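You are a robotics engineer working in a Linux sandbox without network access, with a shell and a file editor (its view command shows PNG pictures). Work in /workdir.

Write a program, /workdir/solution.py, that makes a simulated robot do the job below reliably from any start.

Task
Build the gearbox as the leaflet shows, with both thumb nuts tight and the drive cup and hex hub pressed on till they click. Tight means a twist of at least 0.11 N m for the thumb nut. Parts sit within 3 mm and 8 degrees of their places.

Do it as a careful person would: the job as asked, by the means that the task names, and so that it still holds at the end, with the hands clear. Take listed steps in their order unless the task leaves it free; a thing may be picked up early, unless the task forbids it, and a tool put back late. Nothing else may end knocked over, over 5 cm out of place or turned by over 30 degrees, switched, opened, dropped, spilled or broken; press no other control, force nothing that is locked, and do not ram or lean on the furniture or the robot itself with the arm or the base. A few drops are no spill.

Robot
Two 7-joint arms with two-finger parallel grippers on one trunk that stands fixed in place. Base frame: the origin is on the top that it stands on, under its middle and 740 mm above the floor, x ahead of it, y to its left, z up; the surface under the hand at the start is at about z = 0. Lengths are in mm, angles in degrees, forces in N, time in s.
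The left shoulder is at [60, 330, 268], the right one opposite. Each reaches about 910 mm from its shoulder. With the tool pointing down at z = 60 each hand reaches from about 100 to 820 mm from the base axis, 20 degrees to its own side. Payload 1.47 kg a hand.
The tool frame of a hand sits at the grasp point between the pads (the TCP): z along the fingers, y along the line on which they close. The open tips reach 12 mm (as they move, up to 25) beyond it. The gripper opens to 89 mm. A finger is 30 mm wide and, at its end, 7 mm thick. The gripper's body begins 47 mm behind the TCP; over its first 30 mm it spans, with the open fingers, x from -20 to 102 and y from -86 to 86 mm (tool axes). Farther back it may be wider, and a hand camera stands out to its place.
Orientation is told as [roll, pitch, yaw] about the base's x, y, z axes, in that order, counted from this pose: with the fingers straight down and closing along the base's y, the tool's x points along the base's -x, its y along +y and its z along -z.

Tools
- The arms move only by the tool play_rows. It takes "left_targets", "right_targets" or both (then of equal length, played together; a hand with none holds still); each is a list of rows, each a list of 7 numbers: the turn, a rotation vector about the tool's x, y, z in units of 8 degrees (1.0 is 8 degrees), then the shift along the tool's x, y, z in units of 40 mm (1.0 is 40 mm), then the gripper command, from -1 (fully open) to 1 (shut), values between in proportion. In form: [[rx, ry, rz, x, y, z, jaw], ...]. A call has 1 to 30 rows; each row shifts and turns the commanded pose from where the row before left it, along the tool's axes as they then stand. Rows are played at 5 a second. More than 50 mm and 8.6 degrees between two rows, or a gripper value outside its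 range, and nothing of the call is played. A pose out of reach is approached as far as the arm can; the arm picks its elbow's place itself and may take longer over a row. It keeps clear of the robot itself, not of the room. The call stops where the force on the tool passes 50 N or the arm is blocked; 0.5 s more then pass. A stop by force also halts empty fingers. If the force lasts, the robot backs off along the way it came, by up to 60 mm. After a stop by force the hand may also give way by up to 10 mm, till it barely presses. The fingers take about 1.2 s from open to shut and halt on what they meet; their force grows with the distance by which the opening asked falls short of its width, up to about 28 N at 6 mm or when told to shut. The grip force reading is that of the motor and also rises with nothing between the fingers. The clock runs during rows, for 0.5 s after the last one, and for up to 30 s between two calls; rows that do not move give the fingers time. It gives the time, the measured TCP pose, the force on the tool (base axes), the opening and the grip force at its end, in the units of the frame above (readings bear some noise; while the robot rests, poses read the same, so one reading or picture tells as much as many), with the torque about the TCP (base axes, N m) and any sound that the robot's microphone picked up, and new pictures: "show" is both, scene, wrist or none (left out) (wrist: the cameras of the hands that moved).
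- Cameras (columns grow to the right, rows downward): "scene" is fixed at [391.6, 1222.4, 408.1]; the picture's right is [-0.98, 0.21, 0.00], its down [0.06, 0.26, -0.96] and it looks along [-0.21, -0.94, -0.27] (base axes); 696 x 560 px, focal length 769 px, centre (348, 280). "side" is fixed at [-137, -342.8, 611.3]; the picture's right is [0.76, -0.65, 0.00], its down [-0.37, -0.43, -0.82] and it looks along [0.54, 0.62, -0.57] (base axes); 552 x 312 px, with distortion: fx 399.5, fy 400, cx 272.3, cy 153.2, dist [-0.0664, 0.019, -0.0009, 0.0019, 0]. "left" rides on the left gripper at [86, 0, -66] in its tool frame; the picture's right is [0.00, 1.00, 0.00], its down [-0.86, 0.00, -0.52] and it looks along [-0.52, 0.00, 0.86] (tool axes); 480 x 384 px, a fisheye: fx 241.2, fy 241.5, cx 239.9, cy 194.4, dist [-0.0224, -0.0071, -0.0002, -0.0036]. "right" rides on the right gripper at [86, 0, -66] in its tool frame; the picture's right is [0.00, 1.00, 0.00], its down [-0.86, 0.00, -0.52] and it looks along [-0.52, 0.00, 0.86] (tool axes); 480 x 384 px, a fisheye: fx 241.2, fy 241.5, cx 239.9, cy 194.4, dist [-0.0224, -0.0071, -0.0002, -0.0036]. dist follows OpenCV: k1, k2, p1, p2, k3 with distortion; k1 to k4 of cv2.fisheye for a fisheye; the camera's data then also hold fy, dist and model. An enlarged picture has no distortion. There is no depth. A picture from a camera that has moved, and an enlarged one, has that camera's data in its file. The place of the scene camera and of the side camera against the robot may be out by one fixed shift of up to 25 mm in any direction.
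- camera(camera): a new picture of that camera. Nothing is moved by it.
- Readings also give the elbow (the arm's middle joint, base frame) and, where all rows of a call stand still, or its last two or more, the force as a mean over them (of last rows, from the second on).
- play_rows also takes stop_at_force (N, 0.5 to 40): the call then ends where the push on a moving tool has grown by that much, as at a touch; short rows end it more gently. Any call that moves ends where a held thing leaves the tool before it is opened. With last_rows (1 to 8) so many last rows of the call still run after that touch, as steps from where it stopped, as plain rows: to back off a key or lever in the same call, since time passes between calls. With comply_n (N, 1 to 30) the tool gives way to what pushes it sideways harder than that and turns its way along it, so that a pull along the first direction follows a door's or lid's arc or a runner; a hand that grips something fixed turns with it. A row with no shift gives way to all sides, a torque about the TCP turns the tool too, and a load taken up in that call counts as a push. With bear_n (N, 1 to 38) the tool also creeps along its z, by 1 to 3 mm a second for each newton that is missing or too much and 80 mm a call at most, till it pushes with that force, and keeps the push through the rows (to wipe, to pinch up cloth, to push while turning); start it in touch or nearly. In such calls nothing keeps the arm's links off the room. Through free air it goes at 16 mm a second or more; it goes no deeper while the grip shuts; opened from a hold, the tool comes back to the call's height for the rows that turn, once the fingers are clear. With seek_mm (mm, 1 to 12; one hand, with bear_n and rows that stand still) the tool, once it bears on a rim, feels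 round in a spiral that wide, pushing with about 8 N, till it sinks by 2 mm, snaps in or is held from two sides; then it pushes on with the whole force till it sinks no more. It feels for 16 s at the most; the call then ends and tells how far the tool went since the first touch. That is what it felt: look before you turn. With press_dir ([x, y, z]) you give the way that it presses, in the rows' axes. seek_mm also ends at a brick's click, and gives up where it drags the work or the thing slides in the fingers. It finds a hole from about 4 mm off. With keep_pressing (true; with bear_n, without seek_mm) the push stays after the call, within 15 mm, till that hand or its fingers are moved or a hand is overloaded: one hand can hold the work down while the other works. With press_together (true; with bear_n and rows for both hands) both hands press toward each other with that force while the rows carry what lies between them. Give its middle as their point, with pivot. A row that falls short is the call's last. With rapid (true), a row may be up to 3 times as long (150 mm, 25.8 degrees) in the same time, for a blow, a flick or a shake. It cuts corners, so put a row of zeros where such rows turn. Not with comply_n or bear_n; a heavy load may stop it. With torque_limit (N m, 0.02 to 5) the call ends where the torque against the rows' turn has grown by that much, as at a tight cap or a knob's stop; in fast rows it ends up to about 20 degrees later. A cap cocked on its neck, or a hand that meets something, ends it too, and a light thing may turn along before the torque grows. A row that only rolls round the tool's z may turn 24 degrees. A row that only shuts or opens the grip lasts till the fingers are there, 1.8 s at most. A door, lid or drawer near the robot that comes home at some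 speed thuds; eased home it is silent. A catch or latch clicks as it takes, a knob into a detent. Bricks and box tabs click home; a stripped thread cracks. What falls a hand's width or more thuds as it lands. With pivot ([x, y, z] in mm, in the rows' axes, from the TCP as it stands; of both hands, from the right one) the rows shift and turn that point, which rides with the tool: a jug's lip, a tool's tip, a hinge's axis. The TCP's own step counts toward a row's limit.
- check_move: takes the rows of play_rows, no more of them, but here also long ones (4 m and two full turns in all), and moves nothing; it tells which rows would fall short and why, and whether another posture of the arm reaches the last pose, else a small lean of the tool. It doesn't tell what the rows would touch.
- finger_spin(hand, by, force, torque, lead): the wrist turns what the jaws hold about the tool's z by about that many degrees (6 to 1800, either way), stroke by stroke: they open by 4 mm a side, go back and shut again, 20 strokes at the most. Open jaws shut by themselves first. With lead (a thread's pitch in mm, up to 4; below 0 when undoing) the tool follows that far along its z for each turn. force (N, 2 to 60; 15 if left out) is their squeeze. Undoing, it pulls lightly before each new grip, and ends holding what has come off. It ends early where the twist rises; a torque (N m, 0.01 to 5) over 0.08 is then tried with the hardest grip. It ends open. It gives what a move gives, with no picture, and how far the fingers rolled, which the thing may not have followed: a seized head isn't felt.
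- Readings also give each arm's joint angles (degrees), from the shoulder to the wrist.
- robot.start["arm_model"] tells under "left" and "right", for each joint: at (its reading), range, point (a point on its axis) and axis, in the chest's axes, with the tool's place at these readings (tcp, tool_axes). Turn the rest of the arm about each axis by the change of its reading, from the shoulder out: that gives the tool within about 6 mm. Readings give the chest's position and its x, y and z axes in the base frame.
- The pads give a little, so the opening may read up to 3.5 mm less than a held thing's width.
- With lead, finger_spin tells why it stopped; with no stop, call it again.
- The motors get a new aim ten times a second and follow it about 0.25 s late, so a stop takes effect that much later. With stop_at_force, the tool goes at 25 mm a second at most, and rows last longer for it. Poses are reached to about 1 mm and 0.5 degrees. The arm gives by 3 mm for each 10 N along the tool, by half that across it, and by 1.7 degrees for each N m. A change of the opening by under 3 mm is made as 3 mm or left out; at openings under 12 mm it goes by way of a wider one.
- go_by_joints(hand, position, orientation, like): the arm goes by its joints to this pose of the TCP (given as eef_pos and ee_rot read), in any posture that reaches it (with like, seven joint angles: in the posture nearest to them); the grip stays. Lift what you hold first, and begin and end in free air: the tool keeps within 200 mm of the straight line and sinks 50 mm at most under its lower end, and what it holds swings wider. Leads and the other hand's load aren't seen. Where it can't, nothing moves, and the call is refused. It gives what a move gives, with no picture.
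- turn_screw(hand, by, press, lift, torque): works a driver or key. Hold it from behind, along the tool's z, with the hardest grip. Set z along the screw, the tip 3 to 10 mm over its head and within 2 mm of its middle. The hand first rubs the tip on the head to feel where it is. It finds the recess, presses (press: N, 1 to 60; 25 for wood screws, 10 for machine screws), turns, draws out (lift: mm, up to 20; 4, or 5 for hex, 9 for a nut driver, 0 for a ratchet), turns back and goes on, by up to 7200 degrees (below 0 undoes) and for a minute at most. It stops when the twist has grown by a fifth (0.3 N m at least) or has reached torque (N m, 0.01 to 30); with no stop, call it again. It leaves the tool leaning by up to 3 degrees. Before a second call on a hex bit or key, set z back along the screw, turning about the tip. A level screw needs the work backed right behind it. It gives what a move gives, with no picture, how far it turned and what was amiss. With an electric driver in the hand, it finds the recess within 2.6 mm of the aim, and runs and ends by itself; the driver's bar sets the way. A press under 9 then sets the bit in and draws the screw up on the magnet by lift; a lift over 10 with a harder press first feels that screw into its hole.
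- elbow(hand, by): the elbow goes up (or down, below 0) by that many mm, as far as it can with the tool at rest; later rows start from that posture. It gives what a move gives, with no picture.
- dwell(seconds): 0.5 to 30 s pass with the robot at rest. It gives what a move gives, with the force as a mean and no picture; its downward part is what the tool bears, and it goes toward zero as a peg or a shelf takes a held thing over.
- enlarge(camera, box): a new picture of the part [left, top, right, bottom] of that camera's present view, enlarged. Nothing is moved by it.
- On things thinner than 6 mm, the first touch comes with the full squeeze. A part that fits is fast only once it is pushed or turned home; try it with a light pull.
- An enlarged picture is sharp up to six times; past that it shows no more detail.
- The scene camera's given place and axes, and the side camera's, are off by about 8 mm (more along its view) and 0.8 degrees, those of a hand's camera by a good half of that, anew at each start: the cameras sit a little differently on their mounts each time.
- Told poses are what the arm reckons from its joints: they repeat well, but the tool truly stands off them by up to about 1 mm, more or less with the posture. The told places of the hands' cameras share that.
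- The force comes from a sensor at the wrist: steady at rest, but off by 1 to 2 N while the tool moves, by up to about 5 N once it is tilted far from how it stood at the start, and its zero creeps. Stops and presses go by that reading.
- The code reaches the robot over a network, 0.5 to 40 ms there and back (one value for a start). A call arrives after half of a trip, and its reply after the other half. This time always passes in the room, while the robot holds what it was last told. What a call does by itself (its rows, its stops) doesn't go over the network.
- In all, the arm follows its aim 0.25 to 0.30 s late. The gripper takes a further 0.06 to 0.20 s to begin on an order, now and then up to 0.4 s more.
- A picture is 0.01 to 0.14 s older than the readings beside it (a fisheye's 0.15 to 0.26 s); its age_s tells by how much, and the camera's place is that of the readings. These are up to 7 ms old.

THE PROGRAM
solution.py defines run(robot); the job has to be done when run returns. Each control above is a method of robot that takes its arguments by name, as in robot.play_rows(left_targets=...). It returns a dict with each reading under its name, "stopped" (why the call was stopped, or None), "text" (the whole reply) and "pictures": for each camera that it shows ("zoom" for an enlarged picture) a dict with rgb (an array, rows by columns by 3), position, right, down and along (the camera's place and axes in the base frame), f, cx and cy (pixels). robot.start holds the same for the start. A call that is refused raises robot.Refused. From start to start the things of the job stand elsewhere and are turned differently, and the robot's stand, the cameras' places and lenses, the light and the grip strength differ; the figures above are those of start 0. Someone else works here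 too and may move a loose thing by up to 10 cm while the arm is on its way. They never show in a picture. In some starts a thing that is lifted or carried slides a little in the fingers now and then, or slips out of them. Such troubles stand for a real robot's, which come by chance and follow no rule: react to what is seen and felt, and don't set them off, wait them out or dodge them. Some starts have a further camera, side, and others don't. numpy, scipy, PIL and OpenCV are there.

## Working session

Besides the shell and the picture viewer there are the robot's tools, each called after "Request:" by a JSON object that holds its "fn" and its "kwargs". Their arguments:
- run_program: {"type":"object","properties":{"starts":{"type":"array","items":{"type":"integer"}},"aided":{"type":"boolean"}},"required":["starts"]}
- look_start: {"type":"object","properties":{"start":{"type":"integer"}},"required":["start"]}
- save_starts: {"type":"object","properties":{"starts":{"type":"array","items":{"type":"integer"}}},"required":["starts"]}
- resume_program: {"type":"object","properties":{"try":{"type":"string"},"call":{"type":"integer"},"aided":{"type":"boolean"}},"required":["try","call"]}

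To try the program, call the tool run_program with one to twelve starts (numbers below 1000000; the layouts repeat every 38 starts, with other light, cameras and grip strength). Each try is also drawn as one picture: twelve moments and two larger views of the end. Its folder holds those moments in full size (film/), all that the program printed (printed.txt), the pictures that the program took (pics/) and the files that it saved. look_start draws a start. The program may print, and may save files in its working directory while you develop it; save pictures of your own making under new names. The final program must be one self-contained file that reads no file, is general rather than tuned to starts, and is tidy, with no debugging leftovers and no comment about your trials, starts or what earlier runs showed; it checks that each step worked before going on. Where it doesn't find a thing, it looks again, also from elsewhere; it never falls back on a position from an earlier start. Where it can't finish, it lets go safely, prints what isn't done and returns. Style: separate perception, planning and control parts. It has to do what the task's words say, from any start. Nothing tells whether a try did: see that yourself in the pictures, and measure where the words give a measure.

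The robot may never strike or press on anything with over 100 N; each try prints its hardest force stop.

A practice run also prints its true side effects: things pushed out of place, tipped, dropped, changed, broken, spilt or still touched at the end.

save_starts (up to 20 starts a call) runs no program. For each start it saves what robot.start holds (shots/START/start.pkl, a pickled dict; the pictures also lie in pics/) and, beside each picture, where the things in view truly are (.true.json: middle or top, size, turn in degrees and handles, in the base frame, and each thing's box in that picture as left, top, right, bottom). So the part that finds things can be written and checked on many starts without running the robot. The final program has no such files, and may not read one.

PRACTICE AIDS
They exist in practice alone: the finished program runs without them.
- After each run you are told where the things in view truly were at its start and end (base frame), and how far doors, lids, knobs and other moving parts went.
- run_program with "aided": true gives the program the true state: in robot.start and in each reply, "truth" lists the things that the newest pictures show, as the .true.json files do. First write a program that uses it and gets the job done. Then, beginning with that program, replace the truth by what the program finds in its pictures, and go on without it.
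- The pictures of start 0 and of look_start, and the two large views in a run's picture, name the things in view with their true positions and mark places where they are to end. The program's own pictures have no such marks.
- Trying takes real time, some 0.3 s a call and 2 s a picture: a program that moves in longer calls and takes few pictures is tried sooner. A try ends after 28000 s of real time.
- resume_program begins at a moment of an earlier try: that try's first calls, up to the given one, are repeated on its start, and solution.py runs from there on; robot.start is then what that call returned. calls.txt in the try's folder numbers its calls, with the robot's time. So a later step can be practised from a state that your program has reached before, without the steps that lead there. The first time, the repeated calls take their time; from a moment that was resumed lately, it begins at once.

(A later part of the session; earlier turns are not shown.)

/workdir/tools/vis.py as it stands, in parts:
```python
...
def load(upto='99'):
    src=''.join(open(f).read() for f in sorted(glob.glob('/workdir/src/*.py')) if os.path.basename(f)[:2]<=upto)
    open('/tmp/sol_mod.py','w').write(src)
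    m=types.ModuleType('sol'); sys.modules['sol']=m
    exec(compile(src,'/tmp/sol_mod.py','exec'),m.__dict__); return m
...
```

```bash
cd /workdir && cat src/00_head.py src/10_solids.py
```

```text
"""Assembles the gearbox of the leaflet with a two-armed robot.

The file has five parts: geometry, the kit's shapes, perception, planning and control, and
ends with the job itself. Lengths are in mm, angles in degrees, forces in N.
"""
import itertools
import re
from dataclasses import dataclass, field, replace
from functools import cached_property

import cv2
import numpy as np
from scipy import ndimage
from scipy.optimize import least_squares
from scipy.spatial.transform import Rotation

HANDS = ("left", "right")
UP = np.array([0.0, 0.0, 1.0])


class Failed(Exception):
    """A step did not work; the message tells what was seen or felt."""


# ======================================================================================
# Geometry: poses are 4 x 4 matrices
# ======================================================================================

def pose(position=(0, 0, 0), rotation=None):
    matrix = np.eye(4)
    matrix[:3, 3] = position
    if rotation is not None:
        matrix[:3, :3] = rotation
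    return matrix


def shift(x=0.0, y=0.0, z=0.0):
    return pose((x, y, z))


def turn(axes, angles):
    return pose(rotation=Rotation.from_euler(axes, angles, degrees=True).as_matrix())


def nudge(six):
    """The pose given by a shift and a rotation vector."""
    return pose(six[:3], Rotation.from_rotvec(six[3:], degrees=True).as_matrix())


def six_of(matrix):
    return np.r_[matrix[:3, 3], Rotation.from_matrix(matrix[:3, :3]).as_rotvec(degrees=True)]


def inverse(matrix):
    rotation = matrix[:3, :3].T
    return pose(-rotation @ matrix[:3, 3], rotation)


def apply(matrix, points):
    return np.asarray(points, float) @ matrix[:3, :3].T + matrix[:3, 3]


def unit(vectors):
    vectors = np.asarray(vectors, float)
    return vectors / np.maximum(np.linalg.norm(vectors, axis=-1, keepdims=True), 1e-12)


def distance(a, b):
    return float(np.linalg.norm(np.subtract(a, b)))


def wrap(angle, period=360.0):
    return (angle + period / 2) % period - period / 2


def heading(vector):
    return float(np.degrees(np.arctan2(vector[1], vector[0])))


def angle_between(a, b):
    return float(np.degrees(np.arccos(np.clip(unit(a) @ unit(b), -1, 1))))


def turn_onto(a, b):
    """The smallest rotation matrix that takes direction a to direction b."""
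    axis = np.cross(a, b)
    if np.linalg.norm(axis) < 1e-9:
        axis = np.cross(a, (0.6, 0.8, 0.0))
    return Rotation.from_rotvec(unit(axis) * angle_between(a, b), degrees=True).as_matrix()


TOOL_DOWN = pose(rotation=np.diag([-1.0, 1.0, -1.0]))


def tool_pose(position, orientation):
    """The tool's pose from a position and the roll, pitch and yaw that the robot tells."""
    return pose(position) @ turn("xyz", orientation) @ TOOL_DOWN


def orientation_of(tool):
    return Rotation.from_matrix((tool @ TOOL_DOWN)[:3, :3]).as_euler("xyz", degrees=True)


# ======================================================================================
# The kit's shapes
# ======================================================================================

class Column:
    """An upright solid, round or with any outline, with bevels at its foot and its top.

    As a hole, its bevels flare outward.
    """

    def __init__(self, section, foot, top, bevels=(0.0, 0.0), at=(0.0, 0.0), drawn=True):
        self.foot, self.top, self.bevels, self.drawn = foot, top, bevels, drawn
        self.at = np.array(at, float)
        self.radius = float(section) if np.isscalar(section) else None
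        if self.radius is None:
            self.corners = np.array(section, float)
            self.reach = np.abs(self.corners).max(axis=0) + 2

    @cached_property
    def table(self, cell=0.125):
        grid = np.zeros((2 * self.reach[::-1] / cell).astype(int) + 1, np.uint8)
        corners = np.round((self.corners + self.reach) / cell * 16).astype(np.int32)
        cv2.fillPoly(grid, [corners], 1, shift=4)
        inside = cv2.distanceTransform(grid, cv2.DIST_L2, 5)
        outside = cv2.distanceTransform(1 - grid, cv2.DIST_L2, 5)
        return (inside - outside - grid) * cell, cell

    def inset(self, xy):
        """How far these points lie inside the section."""
        xy = xy - self.at
        if self.radius is not None:
            return self.radius - np.hypot(xy[..., 0], xy[..., 1])
        table, cell = self.table
        index = np.round((np.clip(xy, -self.reach, self.reach - cell) + self.reach) / cell)
        return table[index[..., 1].astype(int), index[..., 0].astype(int)]

    def depth(self, points, hole=False):
        """How far these points lie inside the column."""
        inset = self.inset(points[..., :2])
        above, below = points[..., 2] - self.foot, self.top - points[..., 2]
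        ends = []
        for bevel, within in zip(self.bevels, (above, below)):
            if hole and bevel:
                inset = np.maximum(inset, (inset + bevel - within) * 0.7)
                within = within + 1.0
            elif bevel:
                within = np.minimum(within, (inset + within - bevel) * 0.7)
            ends.append(within)
        return np.minimum(inset, np.minimum(*ends))

    def rim(self, height, inward=0.0, spacing=0.8):
        """Points round the section at this height, with their tangents."""
        if self.radius is not None:
            count = max(24, int(2 * np.pi * self.radius / spacing))
            angles = np.arange(count) * 2 * np.pi / count
            outward = np.c_[np.cos(angles), np.sin(angles)]
            xy = outward * self.radius
        else:
            sides = np.roll(self.corners, -1, axis=0) - self.corners
            counts = np.maximum(1, np.linalg.norm(sides, axis=1) / (1.5 * spacing)).astype(int)
            side = np.repeat(np.arange(len(sides)), counts)
            share = np.concatenate([(np.arange(n) + 0.5) / n for n in counts])
            xy = self.corners[side] + sides[side] * share[:, None]
            outward = unit(sides[side, ::-1] * (1, -1))
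        xy = xy + self.at - inward * outward
        return np.c_[xy, np.full(len(xy), height), -outward[:, 1], outward[:, 0], 0 * xy[:, 0]]

    def edges(self, hole=False):
        rims = []
        for end, bevel, way in zip((self.foot, self.top), self.bevels, (1, -1)):
            rims.append(self.rim(end, -bevel if hole else bevel))
            if bevel >= 0.7:
                rims.append(self.rim(end + way * bevel))
        return np.vstack(rims)

    def contours(self, eye):
        """Points on the two lines along which a round wall turns away from the eye."""
        toward = eye[:2] - self.at
        if self.radius is None or np.hypot(*toward) < 1.05 * self.radius:
            return np.empty((0, 6))
        spread = np.arccos(self.radius / np.hypot(*toward))
        steep = np.hypot(*toward) / distance(eye, np.r_[self.at, self.top])
        heights = np.arange(self.foot + self.bevels[0] + 0.4, self.top - self.bevels[1],
                            0.7 / max(steep, 0.3))
        angles = np.arctan2(toward[1], toward[0]) + np.array([-spread, spread])
        return np.array([[*(self.at + self.radius * np.array([np.cos(a), np.sin(a)])), z, 0, 0, 1]
                         for a in angles for z in heights]).reshape(-1, 6)


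class Shape:
    """A part as columns less holes, in its own frame, with z up as it is built in."""

    def __init__(self, name, solids, holes=(), marks=()):
        self.name, self.solids, self.holes = name, solids, holes
        self.edges = np.vstack([solid.edges() for solid in solids if solid.drawn]
                               + [hole.edges(hole=True) for hole in holes if hole.drawn]
                               + list(marks))
        self.hull = np.vstack([solid.rim(z, spacing=3.0)[:, :3] for solid in solids
                               for z in (solid.foot, solid.top)])
        low, high = self.hull.min(axis=0), self.hull.max(axis=0)
        self.middle, self.height = (low + high) / 2, high[2]
        self.size = float(np.linalg.norm(self.hull - self.middle, axis=1).max())

    def depth(self, points):
        """How far these points lie inside the part; negative outside."""
        depth = np.max([solid.depth(points) for solid in self.solids], axis=0)
        for hole in self.holes:
            depth = np.minimum(depth, -hole.depth(points, hole=True))
        return depth

    def hides(self, points, eye, margin=-0.08):
        """Which of these points the part hides from the eye."""
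        way = unit(eye - points)
        closest = np.sum((self.middle - points) * way, axis=1)
        passes = np.linalg.norm(points + way * np.maximum(closest, 0)[:, None] - self.middle,
                                axis=1) < self.size + 1
        hidden = np.zeros(len(points), bool)
        steps = np.r_[0.35, 0.7, 1.2, 2, 3, np.arange(4.5, min(2 * self.size, 75), 2.0)]
        first = np.maximum(closest[passes] - self.size, 0)
        samples = points[passes, None] + way[passes, None] * (first[:, None] + steps)[..., None]
        hidden[passes] = (self.depth(samples) > -margin).any(axis=1)
        return hidden

    def seen_edges(self, eye):
        """The edge points, with tangents, that show from the eye."""
        edges = np.vstack([self.edges]
                          + [solid.contours(eye) for solid in self.solids if solid.drawn])
        return edges[~self.hides(edges[:, :3], eye)]


def ring(radius, height):
    return Column(radius, height, height).rim(height)


def hull_of(circles):
    """The outline drawn tight round circles (x, radius) on the x axis."""
    angles = np.radians(np.arange(0, 360, 7.5))
    points = np.vstack([np.c_[x + r * np.cos(angles), r * np.sin(angles)] for x, r in circles])
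    return cv2.convexHull(points.astype(np.float32))[:, 0]


def polygon(sides, radius):
    angles = np.arange(sides) * 2 * np.pi / sides
    return radius * np.c_[np.cos(angles), np.sin(angles)]


def toothed(teeth, module=1.2):
    """A gear's outline, with one tooth on the x axis."""
    pitch = teeth * module / 2
    flank = [(pitch - 1.25 * module, 0.92), (pitch, 0.72), (pitch + module, 0.3)]
    tooth = [(r, -w) for r, w in flank] + [(r, w) for r, w in flank[::-1]]
    polar = np.array([(r, 2 * np.pi * k / teeth + w * module / r)
                      for k in range(teeth) for r, w in tooth])
    return polar[:, :1] * np.c_[np.cos(polar[:, 1]), np.sin(polar[:, 1])]
```

```bash
cd /workdir && cat src/20_view.py src/40_kin.py
```

```text
# ======================================================================================
# Perception: pictures, and fitting a shape to their edges
# ======================================================================================

class View:
    """A picture together with its camera."""

    def __init__(self, picture, correction=np.eye(4)):
        axes = np.column_stack([picture[key] for key in ("right", "down", "along")])
        self.told = pose(picture["position"], Rotation.from_matrix(axes).as_matrix())
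        self.pose = self.told @ correction
        self.rgb = np.asarray(picture["rgb"], np.float32)
        self.smooth = cv2.GaussianBlur(self.rgb, (0, 0), 0.8)
        self.height, self.width = self.rgb.shape[:2]
        self.focal = np.array([picture["f"], picture.get("fy", picture["f"])], float)
        self.centre = np.array([picture["cx"], picture["cy"]], float) - 0.5
        self.model, self.dist = picture.get("model"), picture.get("dist")
        grain = np.linalg.norm(self.smooth[::4, 2::4] - self.smooth[::4, :-2:4], axis=2)
        self.grain = max(0.4, float(np.median(grain)) / 2)

    @property
    def eye(self):
        return self.pose[:3, 3]

    def pixels(self, local):
        """Where points given in the camera's frame show."""
        if self.model == "fisheye":
            off = np.maximum(np.hypot(local[..., 0], local[..., 1]), 1e-9)
            angle = np.minimum(np.arctan2(off, local[..., 2]), 1.45)
            bent = angle * (1 + sum(k * angle ** (2 * i + 2) for i, k in enumerate(self.dist)))
            flat = local[..., :2] * (bent / off)[..., None]
        else:
            flat = local[..., :2] / np.maximum(local[..., 2:], 1e-3)
        return flat * self.focal + self.centre

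    def project(self, points):
        return self.pixels(apply(inverse(self.pose), points))

    def inside(self, pixels, border=2):
        return np.all((pixels >= border)
                      & (pixels < np.array([self.width, self.height]) - 1 - border), axis=-1)

    def scale_at(self, point):
        """Pixels for each mm at this point."""
        return self.focal[0] / distance(point, self.eye)

    def sample(self, pixels):
        pixels = np.asarray(pixels, np.float32)
        return cv2.remap(self.smooth, pixels[..., 0], pixels[..., 1], cv2.INTER_LINEAR,
                         borderMode=cv2.BORDER_REPLICATE)


def drawn_edges(view, shape, local, blockers=()):
    """The edge points of a shape at this pose in the camera's frame that show in the view.

    Gives the points, their pixels and the edges' normals in the picture.
    """
    edges = shape.seen_edges(inverse(local)[:3, 3])
    points = apply(local, edges[:, :3])
    pixels = view.pixels(points)
    along = view.pixels(points + 0.1 * edges[:, 3:] @ local[:3, :3].T) - pixels
    keep = view.inside(pixels, 4)
    for other, where in blockers:
        to_other = inverse(where) @ view.pose
        keep[keep] = ~other.hides(apply(to_other, points[keep]), to_other[:3, 3], margin=0.4)
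    return edges[keep, :3], pixels[keep], unit(along[keep, ::-1] * (1, -1))


def nearest_edges(view, pixels, normals, reach):
    """For each pixel, the offset along its normal to a picture edge, and that edge's worth."""
    steps = np.arange(-np.ceil(2 * reach) - 2, np.ceil(2 * reach) + 2.5, 1.0)
    line = pixels[:, None] + normals[:, None] * steps[:, None]
    side = 1.5 * normals[:, None, ::-1] * (1, -1)
    before, after = view.sample(line - side), view.sample(line + side)
    colours = (before + view.sample(line) + after) / 3
    slope = np.linalg.norm(colours[:, 2:] - colours[:, :-2], axis=2) / 2
    askew = np.linalg.norm(after - before, axis=2)[:, 2:-2] / 3
    left, middle, right = slope[:, :-2], slope[:, 1:-1], slope[:, 2:]
    peak = (middle >= left) & (middle > right) & (askew < 0.7 * middle)
    worth = peak * middle ** 2 / (middle ** 2 + (2.5 * view.grain) ** 2)
    rank = worth * middle ** 0.35 * np.exp(-0.5 * (steps[2:-2] / reach) ** 2)
    best = np.arange(len(pixels)), rank.argmax(axis=1)
    bend = np.minimum(left[best] - 2 * middle[best] + right[best], -1e-6)
    offset = steps[2:-2][best[1]] + np.clip(0.5 * (left[best] - right[best]) / bend, -0.5, 0.5)
    return offset, worth[best]


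@dataclass
class Fit:
    """A fitted pose, the share of its edges that the pictures bear out, and their number."""
    pose: np.ndarray
    score: float
    count: int


def fit_shape(shape, views, guess, spread, reaches=(1.0, 0.5, 0.25, 0.15), frame=None,
              blockers=()):
    """Moves a guessed pose till the shape's edges lie on those of the pictures.

    spread tells how far the guess may be off, in three shifts and three turns of frame
    (if left out: the base frame's axes, at the shape's middle).
    """
    frame = pose(apply(guess, shape.middle)) if frame is None else frame
    rest, spread = inverse(frame) @ guess, np.asarray(spread, float)
    cameras = [inverse(view.pose) @ frame for view in views]
    change, score, count = np.zeros(6), 0.0, 0
    for reach in reaches:
        matches = []
        for view, camera in zip(views, cameras):
            points, pixels, normals = drawn_edges(view, shape, camera @ nudge(change) @ rest,
                                                  blockers)
            if len(points) >= 12:
                width = max(1.2, reach * view.scale_at(frame[:3, 3]))
                offset, worth = nearest_edges(view, pixels, normals, width)
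                aims = np.sum(pixels * normals, axis=1) + offset
                matches.append((view, camera, apply(rest, points), normals, aims, worth, width))
        if not matches:
            return Fit(guess, 0.0, 0)

        def misses(six):
            moved = nudge(six)
            return np.concatenate([
                np.sum(view.pixels(apply(camera @ moved, points)) * normals, axis=1) - aims
                for view, camera, points, normals, aims, _, _ in matches])

        worth = np.concatenate([match[5] for match in matches])
        width = np.concatenate([np.full(len(match[5]), match[6]) for match in matches])
        miss = misses(change)
        slopes = np.column_stack([(misses(change + 0.01 * e) - miss) / 0.01 for e in np.eye(6)])
        start = change
        for _ in range(5):
            now = miss + slopes @ (change - start)
            weight = worth / (1 + (now / (0.6 * width)) ** 2) ** 2 / (2.5 * width) ** 2
            normal = slopes.T @ (slopes * weight[:, None]) + np.diag(spread ** -2)
            change = change - np.linalg.solve(
                normal, slopes.T @ (weight * now) + change / spread ** 2)
        score = float(np.mean(worth * np.exp(-0.5 * (misses(change) / (0.8 * width)) ** 2)))
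        count = len(worth)
    return Fit(frame @ nudge(change) @ rest, score, count)


class Kinematics:
    """Forward and inverse kinematics of one arm, for many postures at once."""

    def __init__(self, model, chest):
        self.zero = np.array(model["at"], float)
        self.low, self.high = np.array(model["range"], float).T
        self.points = np.array(model["point"], float) + chest
        self.axes = unit(model["axis"])
        tool_axes = Rotation.from_matrix(np.array(model["tool_axes"]).T).as_matrix()
        self.tool = pose(np.array(model["tcp"]) + chest, tool_axes)
        self.shoulder = self.points[0]
        self.sense = np.sign(self.axes[0, 2])
        self.skew = np.array([np.cross(np.eye(3), axis) for axis in self.axes])

    def forward(self, joints):
        """Gives the tool's poses, and each joint's point and axis."""
        change = np.radians(np.atleast_2d(joints) - self.zero)
        count = len(change)
        rotation, offset = np.tile(np.eye(3), (count, 1, 1)), np.zeros((count, 3))
        points, axes = np.empty((count, 7, 3)), np.empty((count, 7, 3))
        for i, skew in enumerate(self.skew):
            points[:, i] = rotation @ self.points[i] + offset
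            axes[:, i] = rotation @ self.axes[i]
            angle = change[:, i, None, None]
            rotation = rotation @ (np.eye(3) + np.sin(angle) * skew
                                   + (1 - np.cos(angle)) * (skew @ skew))
            offset = points[:, i] - rotation @ self.points[i]
        motion = np.tile(np.eye(4), (count, 1, 1))
        motion[:, :3, :3], motion[:, :3, 3] = rotation, offset
        return motion @ self.tool, points, axes

    def solve(self, tools, seeds, rounds=25):
        """Joint angles near the seeds for these tool poses; the third joint stays as seeded."""
        joints = np.array(seeds, float)
        free = [0, 1, 3, 4, 5, 6]
        lever = 200.0
        miss = np.full(len(joints), np.inf)
        busy = np.arange(len(joints))
        for _ in range(rounds):
            now, points, axes = self.forward(joints[busy])
            twist = Rotation.from_matrix(
                tools[busy, :3, :3] @ now[:, :3, :3].transpose(0, 2, 1)).as_rotvec()
            error = np.c_[tools[busy, :3, 3] - now[:, :3, 3], lever * twist]
            miss[busy] = np.linalg.norm(error, axis=1)
            jacobian = np.concatenate(
                [np.cross(axes, now[:, None, :3, 3] - points), lever * axes], axis=2)[:, free]
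            normal = jacobian @ jacobian.transpose(0, 2, 1) + 25.0 * np.eye(6)
            step = np.degrees(np.linalg.solve(normal, jacobian @ error[..., None])[..., 0])
            step /= np.maximum(1, np.abs(step).max(axis=1, keepdims=True) / 35)
            joints[busy[:, None], free] += step
            busy = busy[miss[busy] > 0.2]
            if not len(busy):
                break
        joints[:, [0, 4, 6]] = wrap(joints[:, [0, 4, 6]])
        return joints, miss < 1.0

    def seeds(self, tools, swivel=0.0):
        """Elbow-up postures from which to solve for these tool poses."""
        wrist = tools[:, :3, 3] - 247 * tools[:, :3, 2] - self.shoulder
        bearing = np.degrees(np.arctan2(wrist[:, 1], wrist[:, 0]))
        yaw = np.degrees(np.arctan2(-tools[:, 0, 1], tools[:, 1, 1]))
        joints = np.tile([0.0, 10.0, swivel, 115.0, 0.0, 55.0, 0.0], (len(tools), 1))
        joints[:, 0] = self.sense * bearing - swivel
        joints[:, 6] = wrap(self.sense * (bearing - yaw) - 180)
        return joints

    def slack(self, joints):
        """How far the joint that is nearest to its end stands from it."""
        return np.minimum(joints - self.low, self.high - joints).min(axis=-1)
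```

```bash
cd /workdir && cat tools/lib0.py tools/vis.py tools/dimfit.py tools/pm.py tools/mont.py; cat /tmp/main.py
```

```text
import time, pickle, os
MOUNT=pose([86.3,0,-65.7],np.array([[0,1,0],[-.85584,0,-.51725],[-.51725,0,.85584]]).T)
def TD(p,yaw=0,tilt=0,roll=0): return pose(p)@turn('z',yaw)@turn('y',-tilt)@turn('x',roll)@TOOL_DOWN
class Dev:
    def __init__(s,robot):
        s.robot=robot; s.r=robot.start; s.pics=[]; s.cmd={h:s.pose(h) for h in HANDS}
        s.jaw={h:(1 if s.r[h+'_grasp_force']>10 else float(np.clip(1-2*s.r[h+'_grip_width']/88.8,-1,1))) for h in HANDS}
        am=robot.start.get('arm_model') or pickle.load(open('/workdir/shots/9/start.pkl','rb'))['arm_model']
        s.K={h:Kinematics(am[h],np.array([0,0,268.])) for h in HANDS}
    def pose(s,h): return tool_pose(s.r[h+'_eef_pos'],s.r[h+'_ee_rot'])
    def rows(s,h,T1,step=40,astep=8):
        T=s.cmd[h]; rv=six_of(inverse(T)@T1)[3:]; d=T1[:3,3]-T[:3,3]
        n=int(max(1,np.ceil(np.linalg.norm(d)/step),np.ceil(np.linalg.norm(rv)/astep)))
        out=[];Rk=T[:3,:3]
        for k in range(n):
            out.append(list(rv/n/8)+list(Rk.T@d/n/40)+[s.jaw[h]])
            Rk=Rk@Rotation.from_rotvec(rv/n,degrees=True).as_matrix()
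        return [[float(x) for x in r] for r in out]
    def call(s,h,name,**k):
        t=time.time(); s.r=getattr(s.robot,name)(**k); s.show(h,name,time.time()-t); return s.r
    def play(s,h,rows,**k): return s.call(h,'play_rows',**{h+'_targets':rows},**k)
    def show(s,h,name,dt=0):
        r=s.r
        print(f" {name[:6]} t={r['time_s']} ({dt:.1f})",h[0],r[h+'_eef_pos'],r[h+'_ee_rot'],'F',r.get(h+'_mean force',r[h+'_force']),'T',r[h+'_ft_torque'],'w',r[h+'_grip_width'],r[h+'_grasp_force'],'q',[round(x) for x in r[h+'_joint angles']] if name=='go_by_joints' else '','STOP:'+r['stopped'] if r['stopped'] else '',[l for l in r['text'].split('\n') if not l.startswith(('left_','right_','time_s','chest','head')) and 'joints allow' not in l] or '')
    def go(s,h,T,step=40,astep=8,still=0,**k):
        rows=s.rows(h,T,step,astep)+[[0]*6+[s.jaw[h]]]*still
        while rows:
            r=s.play(h,rows[:30],**k); rows=rows[30:]
            if r['stopped']: break
        s.cmd[h]=T
        if r['stopped'] or 'out of reach' in r['text']: s.sync(h)
        return r
    def dz(s,h,z,**k): return s.go(h,shift(z=z)@s.cmd[h],**k)
    def sync(s,h):
        s.call(h,'dwell',seconds=0.5); s.cmd[h]=s.pose(h)
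    def ik(s,h,T):
        best=None
        for sw in (0,30,-30,60,-60):
            q,ok=s.K[h].solve(T[None],s.K[h].seeds(T[None],sw))
            if ok[0] and s.K[h].slack(q)[0]>12: return q[0]
    def fly(s,h,T):
        q=s.ik(h,T)
        if q is None: print('NO IK'); return False
        try: s.call(h,'go_by_joints',hand=h,position=[float(x) for x in T[:3,3]],orientation=[float(x) for x in orientation_of(T)],like=[float(x) for x in q])
        except s.robot.Refused as e: print('REFUSED',e); return False
        print('     want',T[:3,3].round(1),q.round()); s.cmd[h]=T; return True
    def grip(s,h,w,**k):
        s.jaw[h]=float(np.clip(1-2*w/88.8,-1,1)); return s.play(h,[[0,0,0,0,0,0,s.jaw[h]]],**k)
    def shot(s,h,box=None,tag=''):
        r=s.robot.camera(camera=h) if box is None else s.robot.enlarge(camera=h,box=[float(x) for x in box])
        p=list(r['pictures'].values())[0]; p=dict(p); p['tag']=tag; p['hand']=h; p['read']={k:v for k,v in s.r.items() if k not in('pictures',)}; p['truth']=r.get('truth')
        s.pics.append(p); print('  pic',len(s.pics)-1,tag,p['f']); return p
    def zoom(s,h,X,rad,tag=''):
        if h in HANDS:
            C=s.pose(h)@MOUNT; c=apply(inverse(C),X); r=np.hypot(*c[:2]); th=np.arctan2(r,c[2]); th*=1-.0224*th**2-.0071*th**4
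            u=np.array([239.9,194.4])+241.2*th*c[:2]/r; w=241.2*rad/np.linalg.norm(c); W,H=480,384; wy=w
        else:
            p=s.robot.start['pictures'][h]; v=np.array(X)-p['position']; c=np.array([v@p['right'],v@p['down'],v@p['along']]); u=np.array([p['cx'],p['cy']])+p['f']*c[:2]/c[2]; H,W=p['rgb'].shape[:2]; wy=p['f']*rad/c[2]; w=wy*W/H
        b=[max(0,u[0]-w),max(0,u[1]-wy),min(W,u[0]+w),min(H,u[1]+wy)]
        if b[2]-b[0]<8 or b[3]-b[1]<8: print('not in view',tag); return
        return s.shot(h,b,tag)
    def look(s,h,X,dist,yaw,tilt=0,off=8):
        T=TD([0,0,0],yaw,tilt); a=np.radians(31.1-off)
        T[:3,3]=np.array(X)-T[:3,:3]@([-np.sin(a)*dist,0,np.cos(a)*dist]+MOUNT[:3,3])
        ok=s.fly(h,T)
        if ok: s.call(h,'dwell',seconds=0.5)
        return ok
    def save(s): pickle.dump(s.pics,open('pics.pkl','wb'))
import sys,pickle,glob,types,os
import numpy as np, cv2
sys.path.insert(0,'/workdir/tools')
from pm import sheet
def load(upto='99'):
    src=''.join(open(f).read() for f in sorted(glob.glob('/workdir/src/*.py')) if os.path.basename(f)[:2]<=upto)
    open('/tmp/sol_mod.py','w').write(src)
    m=types.ModuleType('sol'); sys.modules['sol']=m
    exec(compile(src,'/tmp/sol_mod.py','exec'),m.__dict__); return m
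def overlay(S,view,items,zoom=1,blockers=(),gain=1.3):
    im=np.clip(view.rgb*gain,0,255).astype(np.uint8)
    if zoom!=1: im=cv2.resize(im,None,fx=zoom,fy=zoom,interpolation=cv2.INTER_CUBIC)
    for shape,P in items:
        pts,px,n=S.drawn_edges(view,shape,S.inverse(view.pose)@P,blockers)
        for p in (px+.5)*zoom-.5: cv2.circle(im,tuple(int(round(x*16)) for x in p),10,(255,0,255),-1,cv2.LINE_AA,4)
    return im
def ortho(S,view,P,z,xr,yr,res=8,grid=5):
    X,Y=np.meshgrid(np.arange(*xr,1/res),np.arange(yr[1],yr[0],-1/res))
    im=np.clip(view.sample(view.project(S.apply(P,np.dstack([X,Y,0*X+z]))))*1.3,0,255).astype(np.uint8)
    for x in range(int(np.ceil(xr[0]/grid))*grid,int(xr[1]),grid):
        for y in range(int(np.ceil(yr[0]/grid))*grid,int(yr[1]),grid):
            cv2.circle(im,(int((x-xr[0])*res),int((yr[1]-y)*res)),2 if x%(2*grid)==0 and y%(2*grid)==0 else 1,(255,255,0) if x and y else (255,0,0),-1)
    return im
import sys; sys.path.insert(0,'/workdir/tools')
from vis import *
from scipy.spatial import cKDTree
S=load('20'); C=S.Column
def alledges(shape,eye): return np.vstack([shape.edges]+[s.contours(eye) for s in shape.solids if s.drawn])
def dimfit(objs,dims,free,mount,reaches,kin=(0.4,0.08),fitmount=True,sig=1.0):
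    """objs: list of dict(make,pose,spread,pics). mount: six."""
    dims=dict(dims); d0=dict(dims)
    for o in objs:
        o.setdefault('err',np.zeros((len(o['pics']),6))); o.setdefault('ch',np.zeros(6)); o['views']=o.get('views') or [S.View(p) for p in o['pics']]
    nv=sum(len(o['pics']) for o in objs); nd=len(free); N=nd+6+6*len(objs)+6*nv
    for reach in reaches:
        rows=[];res=[];W=[];iv=0; x=np.r_[[dims[k]-d0[k] for k in free],mount,np.concatenate([o['ch'] for o in objs]),np.concatenate([o['err'].ravel() for o in objs])]
        sp=np.r_[[sig]*nd,[10]*3+[2]*3 if fitmount else [1e-4]*6,np.concatenate([o['spread'] for o in objs]),np.tile([kin[0]]*3+[kin[1]]*3,nv)]
        if not fitmount: x[nd:nd+6]=0
        for io,o in enumerate(objs):
            sh=o['make'](dims); pert=[o['make']({**dims,k:dims[k]+0.02}) for k in free]; o['scores']=[]
            for j,v in enumerate(o['views']):
                def L(m,ch,e):
                    F=S.pose(o['pose'][:3,3]); return S.inverse(v.told@S.nudge(m))@F@S.nudge(e)@S.nudge(ch)@S.inverse(F)@o['pose']
                loc=L(mount,o['ch'],o['err'][j]); pts,px,n=S.drawn_edges(v,sh,loc); wd=max(1.2,reach*v.focal[0]/loc[2,3])
                off,worth=S.nearest_edges(v,px,n,wd); J=np.zeros((len(pts),N))
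                f=lambda loc,p=pts:np.sum((v.pixels(S.apply(loc,p))-px)*n,1)
                eye=S.inverse(loc)[:3,3]; E0=alledges(sh,eye); T0=E0[cKDTree(E0[:,:3]).query(pts)[1],3:]
                for k,ps in enumerate(pert):
                    E=alledges(ps,eye)
                    if E.shape==E0.shape and np.allclose(E,E0): continue
                    i=cKDTree(E).query(np.c_[pts,T0])[1]; q=E[i,:3]; t=E[i,3:]; q=q+t*np.sum((pts-q)*t,1)[:,None]
                    J[:,k]=np.clip(f(loc,q)/0.02,-2*wd/reach-20,2*wd/reach+20)
                for k,e in enumerate(np.eye(6)*.01):
                    J[:,nd+k]=f(L(mount+e,o['ch'],o['err'][j]))/.01; J[:,nd+6+6*io+k]=f(L(mount,o['ch']+e,o['err'][j]))/.01; J[:,nd+6+6*len(objs)+6*iv+k]=f(L(mount,o['ch'],o['err'][j]+e))/.01
                iv+=1; rows.append(J); res.append(-off); W.append(np.c_[worth,0*worth+wd]); o['scores'].append(round(float(np.mean(worth*np.exp(-.5*(off/.8/wd)**2))),2))
        J=np.vstack(rows); r=np.concatenate(res); W=np.vstack(W); dx=np.zeros(N)
        for _ in range(5):
            now=r+J@dx; w=W[:,0]/(1+(now/.6/W[:,1])**2)**2/(1.5*W[:,1])**2
            dx-=np.linalg.solve(J.T@(J*w[:,None])+np.diag(sp**-2.),J.T@(w*now)+(x+dx)/sp**2)
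        for k,name in enumerate(free): dims[name]+=dx[k]
        mount=mount+dx[nd:nd+6]; iv=0
        for io,o in enumerate(objs):
            o['ch']=o['ch']+dx[nd+6+6*io:nd+12+6*io]; n=len(o['pics']); b=nd+6+6*len(objs)+6*iv; o['err']=o['err']+dx[b:b+6*n].reshape(n,6); iv+=n
    for o in objs:
        F=S.pose(o['pose'][:3,3]); o['poses']=[F@S.nudge(e)@S.nudge(o['ch'])@S.inverse(F)@o['pose'] for e in o['err']]
        for v in o['views']: v.pose=v.told@S.nudge(mount)
    return dims,mount
def show(objs,dims,sel,zoom=1,cols=3):
    sheet([overlay(S,objs[i]['views'][j],[(objs[i]['make'](dims),objs[i]['poses'][j])],zoom) for i,j in sel],'/workdir/v/a.png',cols)
def outline(d): return S.hull_of([(d['x0'],d['r0']),(d['x1'],d['r1']),(d['x2'],d['r2']),(d['x3'],d['r3'])])
def base(d):
    return S.Shape('base',[C(outline(d),0,d['bt'],(0,d['bb']))]+[C(d['sr'],d['bt'],d['st'],(0,d['sb']),(x,0)) for x in (d['sa'],d['sc'])],[C(d['pr'],d['pz'],d['bt'],(0,d['pb']),(x,0)) for x in (-d['pa'],0,d['pc'])])
def cover(d):
    return S.Shape('cover',[C(outline(d),0,d['ct'],(0,d['cb']))],[C(d['cpr'],d['cpz'],d['ct'],(0,d['cpb']),(x,0)) for x in (-d['pa'],0,d['pc'])]+[C(d['chr'],d['chz'],d['cpz']+1,(0,0),(x,0)) for x in (-d['pa'],0,d['pc'])]+[C(d['csr'],0,d['ct'],(0,d['csb']),(x,0)) for x in (d['sa'],d['sc'])]+[C(25,-1,d['chz']+.01,at=(x,0),drawn=False) for x in (0,31)]+[C(14,-1,d['chz']+.01,at=(-31,0),drawn=False)])
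import sys,pickle
from PIL import Image, ImageDraw
import numpy as np
def sheet(ims,out,cols=4,size=None,labels=None,gain=1.0):
    ims=[Image.fromarray(np.clip(np.asarray(i,float)*gain,0,255).astype(np.uint8)) for i in ims]
    if size: ims=[i.resize((size,int(i.height*size/i.width)),Image.LANCZOS) for i in ims]
    w=max(i.width for i in ims);h=max(i.height for i in ims); rows=(len(ims)+cols-1)//cols
    M=Image.new('RGB',(w*cols,h*rows)); d=ImageDraw.Draw(M)
    for k,i in enumerate(ims):
        M.paste(i,((k%cols)*w,(k//cols)*h))
        if labels: d.text(((k%cols)*w+3,(k//cols)*h+3),str(labels[k]),fill=(255,255,0))
    M.save(out)
if __name__=='__main__':
    P=pickle.load(open(sys.argv[1]+'/pics.pkl','rb')); cols=int(sys.argv[2]); size=int(sys.argv[3]) or None
    idx=[]
    for a in sys.argv[4:]:
        idx+=list(range(int(a.split('-')[0]),int(a.split('-')[1])+1)) if '-' in a else [int(a)]
    idx=[i for i in idx if i<len(P)]
    sheet([P[i]['rgb'] for i in idx],'/workdir/v/a.png',cols,size,[f"{i} {P[i]['tag']}" for i in idx],1.3)
import sys
from PIL import Image, ImageDraw
def mont(files,out,cols=3,size=None,label=True):
    ims=[Image.open(f).convert('RGB') for f in files]
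    if size: ims=[i.resize((size,int(i.height*size/i.width)),Image.LANCZOS) for i in ims]
    w=max(i.width for i in ims);h=max(i.height for i in ims)
    rows=(len(ims)+cols-1)//cols
    M=Image.new('RGB',(w*cols,h*rows))
    d=ImageDraw.Draw(M)
    for k,i in enumerate(ims):
        M.paste(i,((k%cols)*w,(k//cols)*h))
        if label: d.text(((k%cols)*w+3,(k//cols)*h+3),files[k].split('/')[-1][:-4] if 'shots' not in files[k] else files[k].split('/')[1],fill=(255,255,0))
    M.save(out)
if __name__=='__main__':
    out=sys.argv[1];cols=int(sys.argv[2]);size=int(sys.argv[3]) or None
    mont(sys.argv[4:],out,cols,size)
def run(robot):
    d=Dev(robot); h='right'
    X=np.array([340,-40,230.])
    d.fly(h,TD([330,-260,250],180))
    d.look('left',X,210,-90,67)
    for name,xy,tip,w,yaw,off in (('input',(325,-223),41,8,180,38),('output',(389,-299),41,8,180,38),('cluster',(478,-115),31,8,90,32),('nut',(328,-327),5,18,180,25),('cover',(176+2,76-3),15,58,126,25)):
        tz=tip+(24.7 if w<30 else 21.2)
        if name=='cover':
            xy=np.array([176,76])+12*np.array([np.cos(np.radians(126)),np.sin(np.radians(126))])
            d.fly(h,TD([260,-100,200],yaw))
        d.grip(h,w+20)
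        d.fly(h,TD([*xy,130],yaw)); d.go(h,TD([*xy,tz],yaw),step=20,still=2)
        d.zoom(h,[*xy,tip],25,name+' pre')
        d.grip(h,0); d.call(h,'dwell',seconds=1)
        d.dz(h,100,step=25,still=2)
        d.zoom(h,apply(d.pose(h),[0,0,off]),30 if w<30 else 80,name+' held')
        if name=='cover': d.fly(h,TD([260,-100,200],yaw))
        d.fly(h,TD(X+[0,0,off],180)); d.call(h,'dwell',seconds=1)
        d.zoom('left',X,36 if w<30 else 80,name+' side')
        if name in('input','nut'): d.zoom('left',X+[0,0,60],70,'hand side')
        if name=='input':
            d.fly(h,TD(X+[0,0,off],90)); d.call(h,'dwell',seconds=1); d.zoom('left',X+[0,0,60],70,'hand side');  d.zoom('left',X+[0,0,20],30,'hand side')
        if name in ('nut','cover','output'):
            T=TD(X,180,0,60); T=T@shift(z=-off)
            if T[1,2]<0: T=TD(X,180,0,-60)@shift(z=-off)
            d.fly(h,T); d.call(h,'dwell',seconds=1); d.zoom('left',X,30 if w<30 else 80,name+' under')
            if name=='cover':
                for k in(-45,45): d.zoom('left',X+[k,0,0],40,name+' under')
        if name=='cover': break
        d.fly(h,TD([*xy,130],yaw)); d.go(h,TD([*xy,tz+3],yaw),step=20); d.go(h,TD([*xy,tz-3],yaw),step=1,stop_at_force=3)
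        d.grip(h,w+20); d.dz(h,80)
    d.save()
```

View /workdir/start0/pics/000_scene.png

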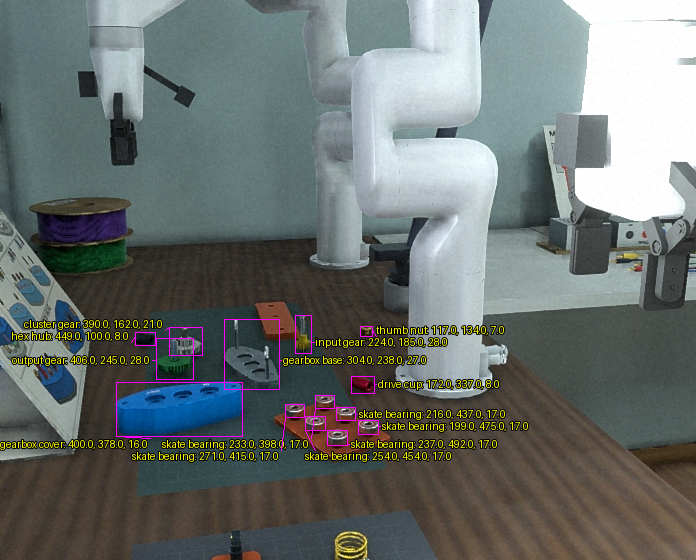

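View /workdir/v/a.png

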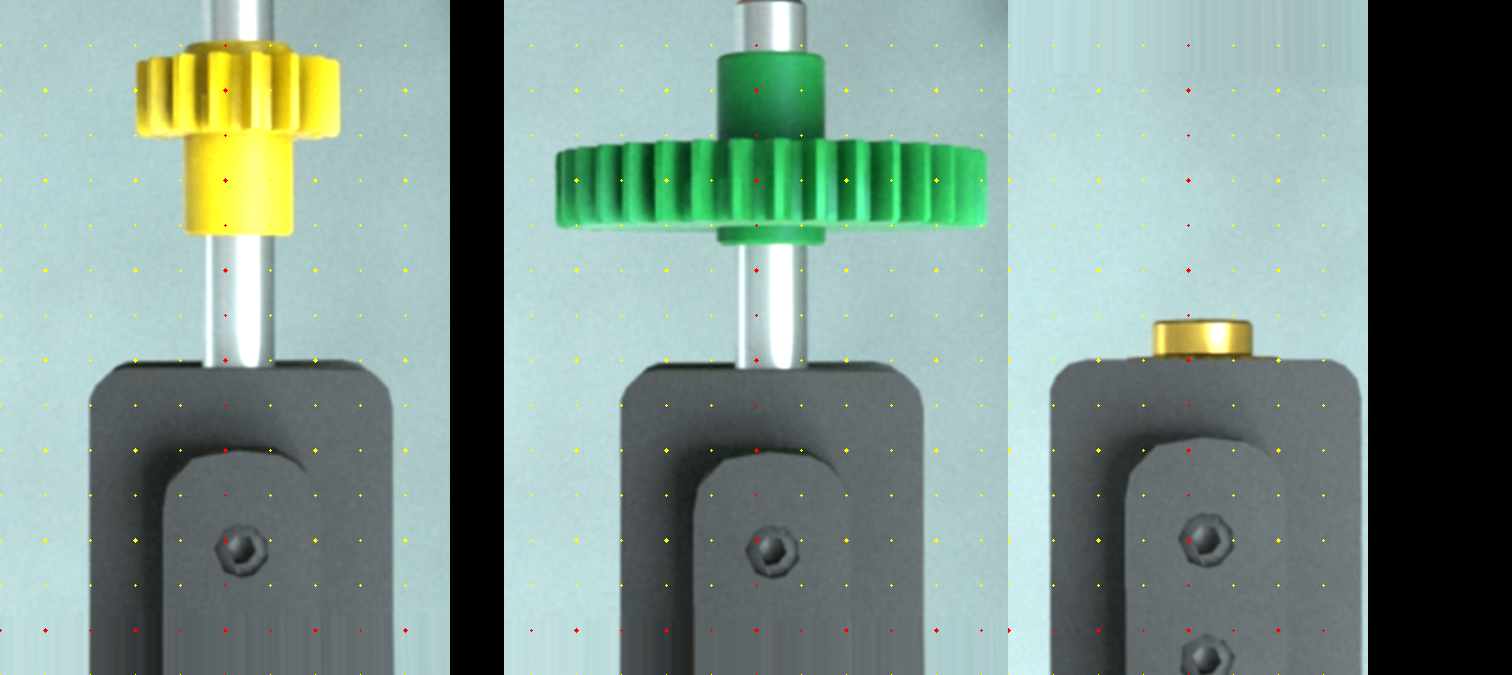

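```bash
cd /workdir && ls runs/008_start9 runs/008_start9/* | head -60; ls shots/9 shots/9/pics; cat shots/9/pics/*scene*.true.json | head -80
```

```text
runs/008_start9/calls.txt
runs/008_start9/film.png
runs/008_start9/pics.pkl
runs/008_start9/printed.txt
runs/008_start9/solution.py

runs/008_start9:
calls.txt
film
film.png
pics
pics.pkl
printed.txt
solution.py

runs/008_start9/film:
00_0s.png
01_14s.png
02_26s.png
03_37s.png
04_49s.png
05_59s.png
06_65s.png
07_78s.png
08_92s.png
09_105s.png
10_118s.png
11_131s.png

runs/008_start9/pics:
000_left.json
000_left.png
000_right.json
000_right.png
000_scene.json
000_scene.png
000_side.json
000_side.png
009_zoom.json
009_zoom.png
013_zoom.json
013_zoom.png
017_zoom.json
017_zoom.png
018_zoom.json
018_zoom.png
022_zoom.json
022_zoom.png
023_zoom.json
023_zoom.png
035_zoom.json
035_zoom.png
040_zoom.json
040_zoom.png
043_zoom.json
043_zoom.png
047_zoom.json
047_zoom.png
059_zoom.json
059_zoom.png
shots/9:
pics
start.pkl

shots/9/pics:
000_left.json
000_left.png
000_left.true.json
000_right.json
000_right.png
000_right.true.json
000_scene.json
000_scene.png
000_scene.true.json
000_side.json
000_side.png
000_side.true.json
{"time_s": 0.0, "things": [{"name": "gearbox base", "centre": [222.0, -91.0, 27.0], "size": [144.0, 58.0, 54.0], "yaw": -171.0, "tilt": 0, "foot_top_z": [0.0, 54.0], "box": [340, 305, 457, 371]}, {"name": "skate bearing", "centre": [301.0, 124.0, 17.0], "size": [22.0, 22.0, 7.0], "yaw": -73.0, "tilt": 0, "foot_top_z": [13.0, 20.0], "box": [352, 470, 377, 493]}, {"name": "skate bearing", "centre": [313.0, 84.0, 17.0], "size": [22.0, 22.0, 7.0], "yaw": -73.0, "tilt": 0, "foot_top_z": [13.0, 20.0], "box": [333, 442, 356, 463]}, {"name": "skate bearing", "centre": [325.0, 44.0, 17.0], "size": [22.0, 22.0, 7.0],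 "yaw": -73.0, "tilt": 0, "foot_top_z": [13.0, 20.0], "box": [315, 416, 337, 435]}, {"name": "skate bearing", "centre": [341.0, 136.0, 17.0], "size": [22.0, 22.0, 7.0], "yaw": -73.0, "tilt": 0, "foot_top_z": [13.0, 20.0], "box": [308, 485, 334, 509]}, {"name": "skate bearing", "centre": [353.0, 96.0, 17.0], "size": [22.0, 22.0, 7.0], "yaw": -73.0, "tilt": 0, "foot_top_z": [13.0, 20.0], "box": [290, 455, 315, 477]}, {"name": "skate bearing", "centre": [365.0, 56.0, 17.0], "size": [22.0, 22.0, 7.0], "yaw": -73.0, "tilt": 0, "foot_top_z": [13.0, 20.0], "box": [274, 428, 298, 448]}, {"name": "input gear", "centre": [325.0, -223.0, 28.0], "size": [19.0, 19.0, 55.0], "yaw": -73.0, "tilt": 0, "foot_top_z": [0.0, 55.0], "box": [291, 266, 309, 305]}, {"name": "cluster gear", "centre": [478.0, -115.0, 21.0], "size": [42.0, 42.0, 42.0], "yaw": -44.0, "tilt": 0, "foot_top_z": [0.0, 42.0], "box": [155, 329, 196, 366]}, {"name": "output gear", "centre": [389.0, -299.0, 28.0], "size": [44.0, 44.0, 55.0], "yaw": 9.0, "tilt": 0, "foot_top_z": [0.0, 55.0], "box": [230, 244, 266, 281]}, {"name": "gearbox cover", "centre": [176.0, 76.0, 16.0], "size": [144.0, 58.0, 33.0], "yaw": 126.0, "tilt": 0, "foot_top_z": [0.0, 33.0], "box": [421, 383, 554, 486]}, {"name": "thumb nut", "centre": [328.0, -327.0, 7.0], "size": [18.0, 18.0, 13.0], "yaw": 175.0, "tilt": 0, "foot_top_z": [0.0, 13.0], "box": [285, 258, 297, 270]}, {"name": "thumb nut", "centre": [174.0, -298.0, 7.0], "size": [18.0, 18.0, 13.0], "yaw": 23.0, "tilt": 0, "foot_top_z": [0.0, 13.0], "box": [394, 259, 407, 272]}, {"name": "drive cup", "centre": [380.0, -44.0, 8.0], "size": [16.0, 16.0, 26.0], "yaw": -11.0, "tilt": 90, "foot_top_z": [0.0, 16.0], "box": [252, 377, 278, 392]}, {"name": "hex hub", "centre": [367.0, -92.0, 8.0], "size":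 [20.0, 17.0, 24.0], "yaw": 14.0, "tilt": 88, "foot_top_z": [0.0, 17.0], "box": [264, 345, 285, 369]}, {"name": "leaflet", "centre": [630.0, -69.0, 133.0], "size": [420.0, 193.0, 265.0], "yaw": -90.0, "tilt": 0, "foot_top_z": [0.0, 265.0], "box": [0, 130, 141, 552]}]}
```

```bash
cd /workdir && python tools/pm.py runs/007_start9 5 320 14-33 && cp v/a.png v/b.png && python tools/pm.py runs/008_start9 5 320 0-25; python -c "
import pickle
d=pickle.load(open('/tmp/d1.pkl','rb')); print(d if len(str(d))<3000 else str(d)[:3000])"
```

```text
({'x0': np.float64(-50.95279956022222), 'r0': np.float64(18.114674152811652), 'x1': np.float64(0.15407459269487456), 'r1': np.float64(28.153752990847416), 'x2': np.float64(31.33925256343756), 'r2': np.float64(29.16595150578697), 'x3': np.float64(58.404601351606104), 'r3': np.float64(16.980665420752466), 'bt': np.float64(9.35218670422691), 'bb': 0.5, 'sr': np.float64(2.4199525047427315), 'st': np.float64(53.241036925897724), 'sb': np.float64(0.9517033592464875), 'sa': np.float64(-60.011387023562854), 'sc': np.float64(66.11519914265595), 'pr': np.float64(11.16458078625475), 'pz': np.float64(4.268874222514197), 'pb': np.float64(0.8191522008051928), 'pa': np.float64(31.244437365909608), 'pc': np.float64(31.270537636210463), 'ct': np.float64(32.51136736440212), 'cb': 0.5, 'cpr': np.float64(11.48821178213555), 'cpz': np.float64(26.584918949833394), 'cpb': np.float64(0.5019092418620402), 'chr': np.float64(5.097890870165851), 'chz': np.float64(24.698088997633704), 'csr': np.float64(2.7993957902522655), 'csb': np.float64(0.8380055047857966)}, array([ 2.92327455,  1.56680893,  3.45646739, -0.41462722, -0.03902492,
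        0.38228695]))
```

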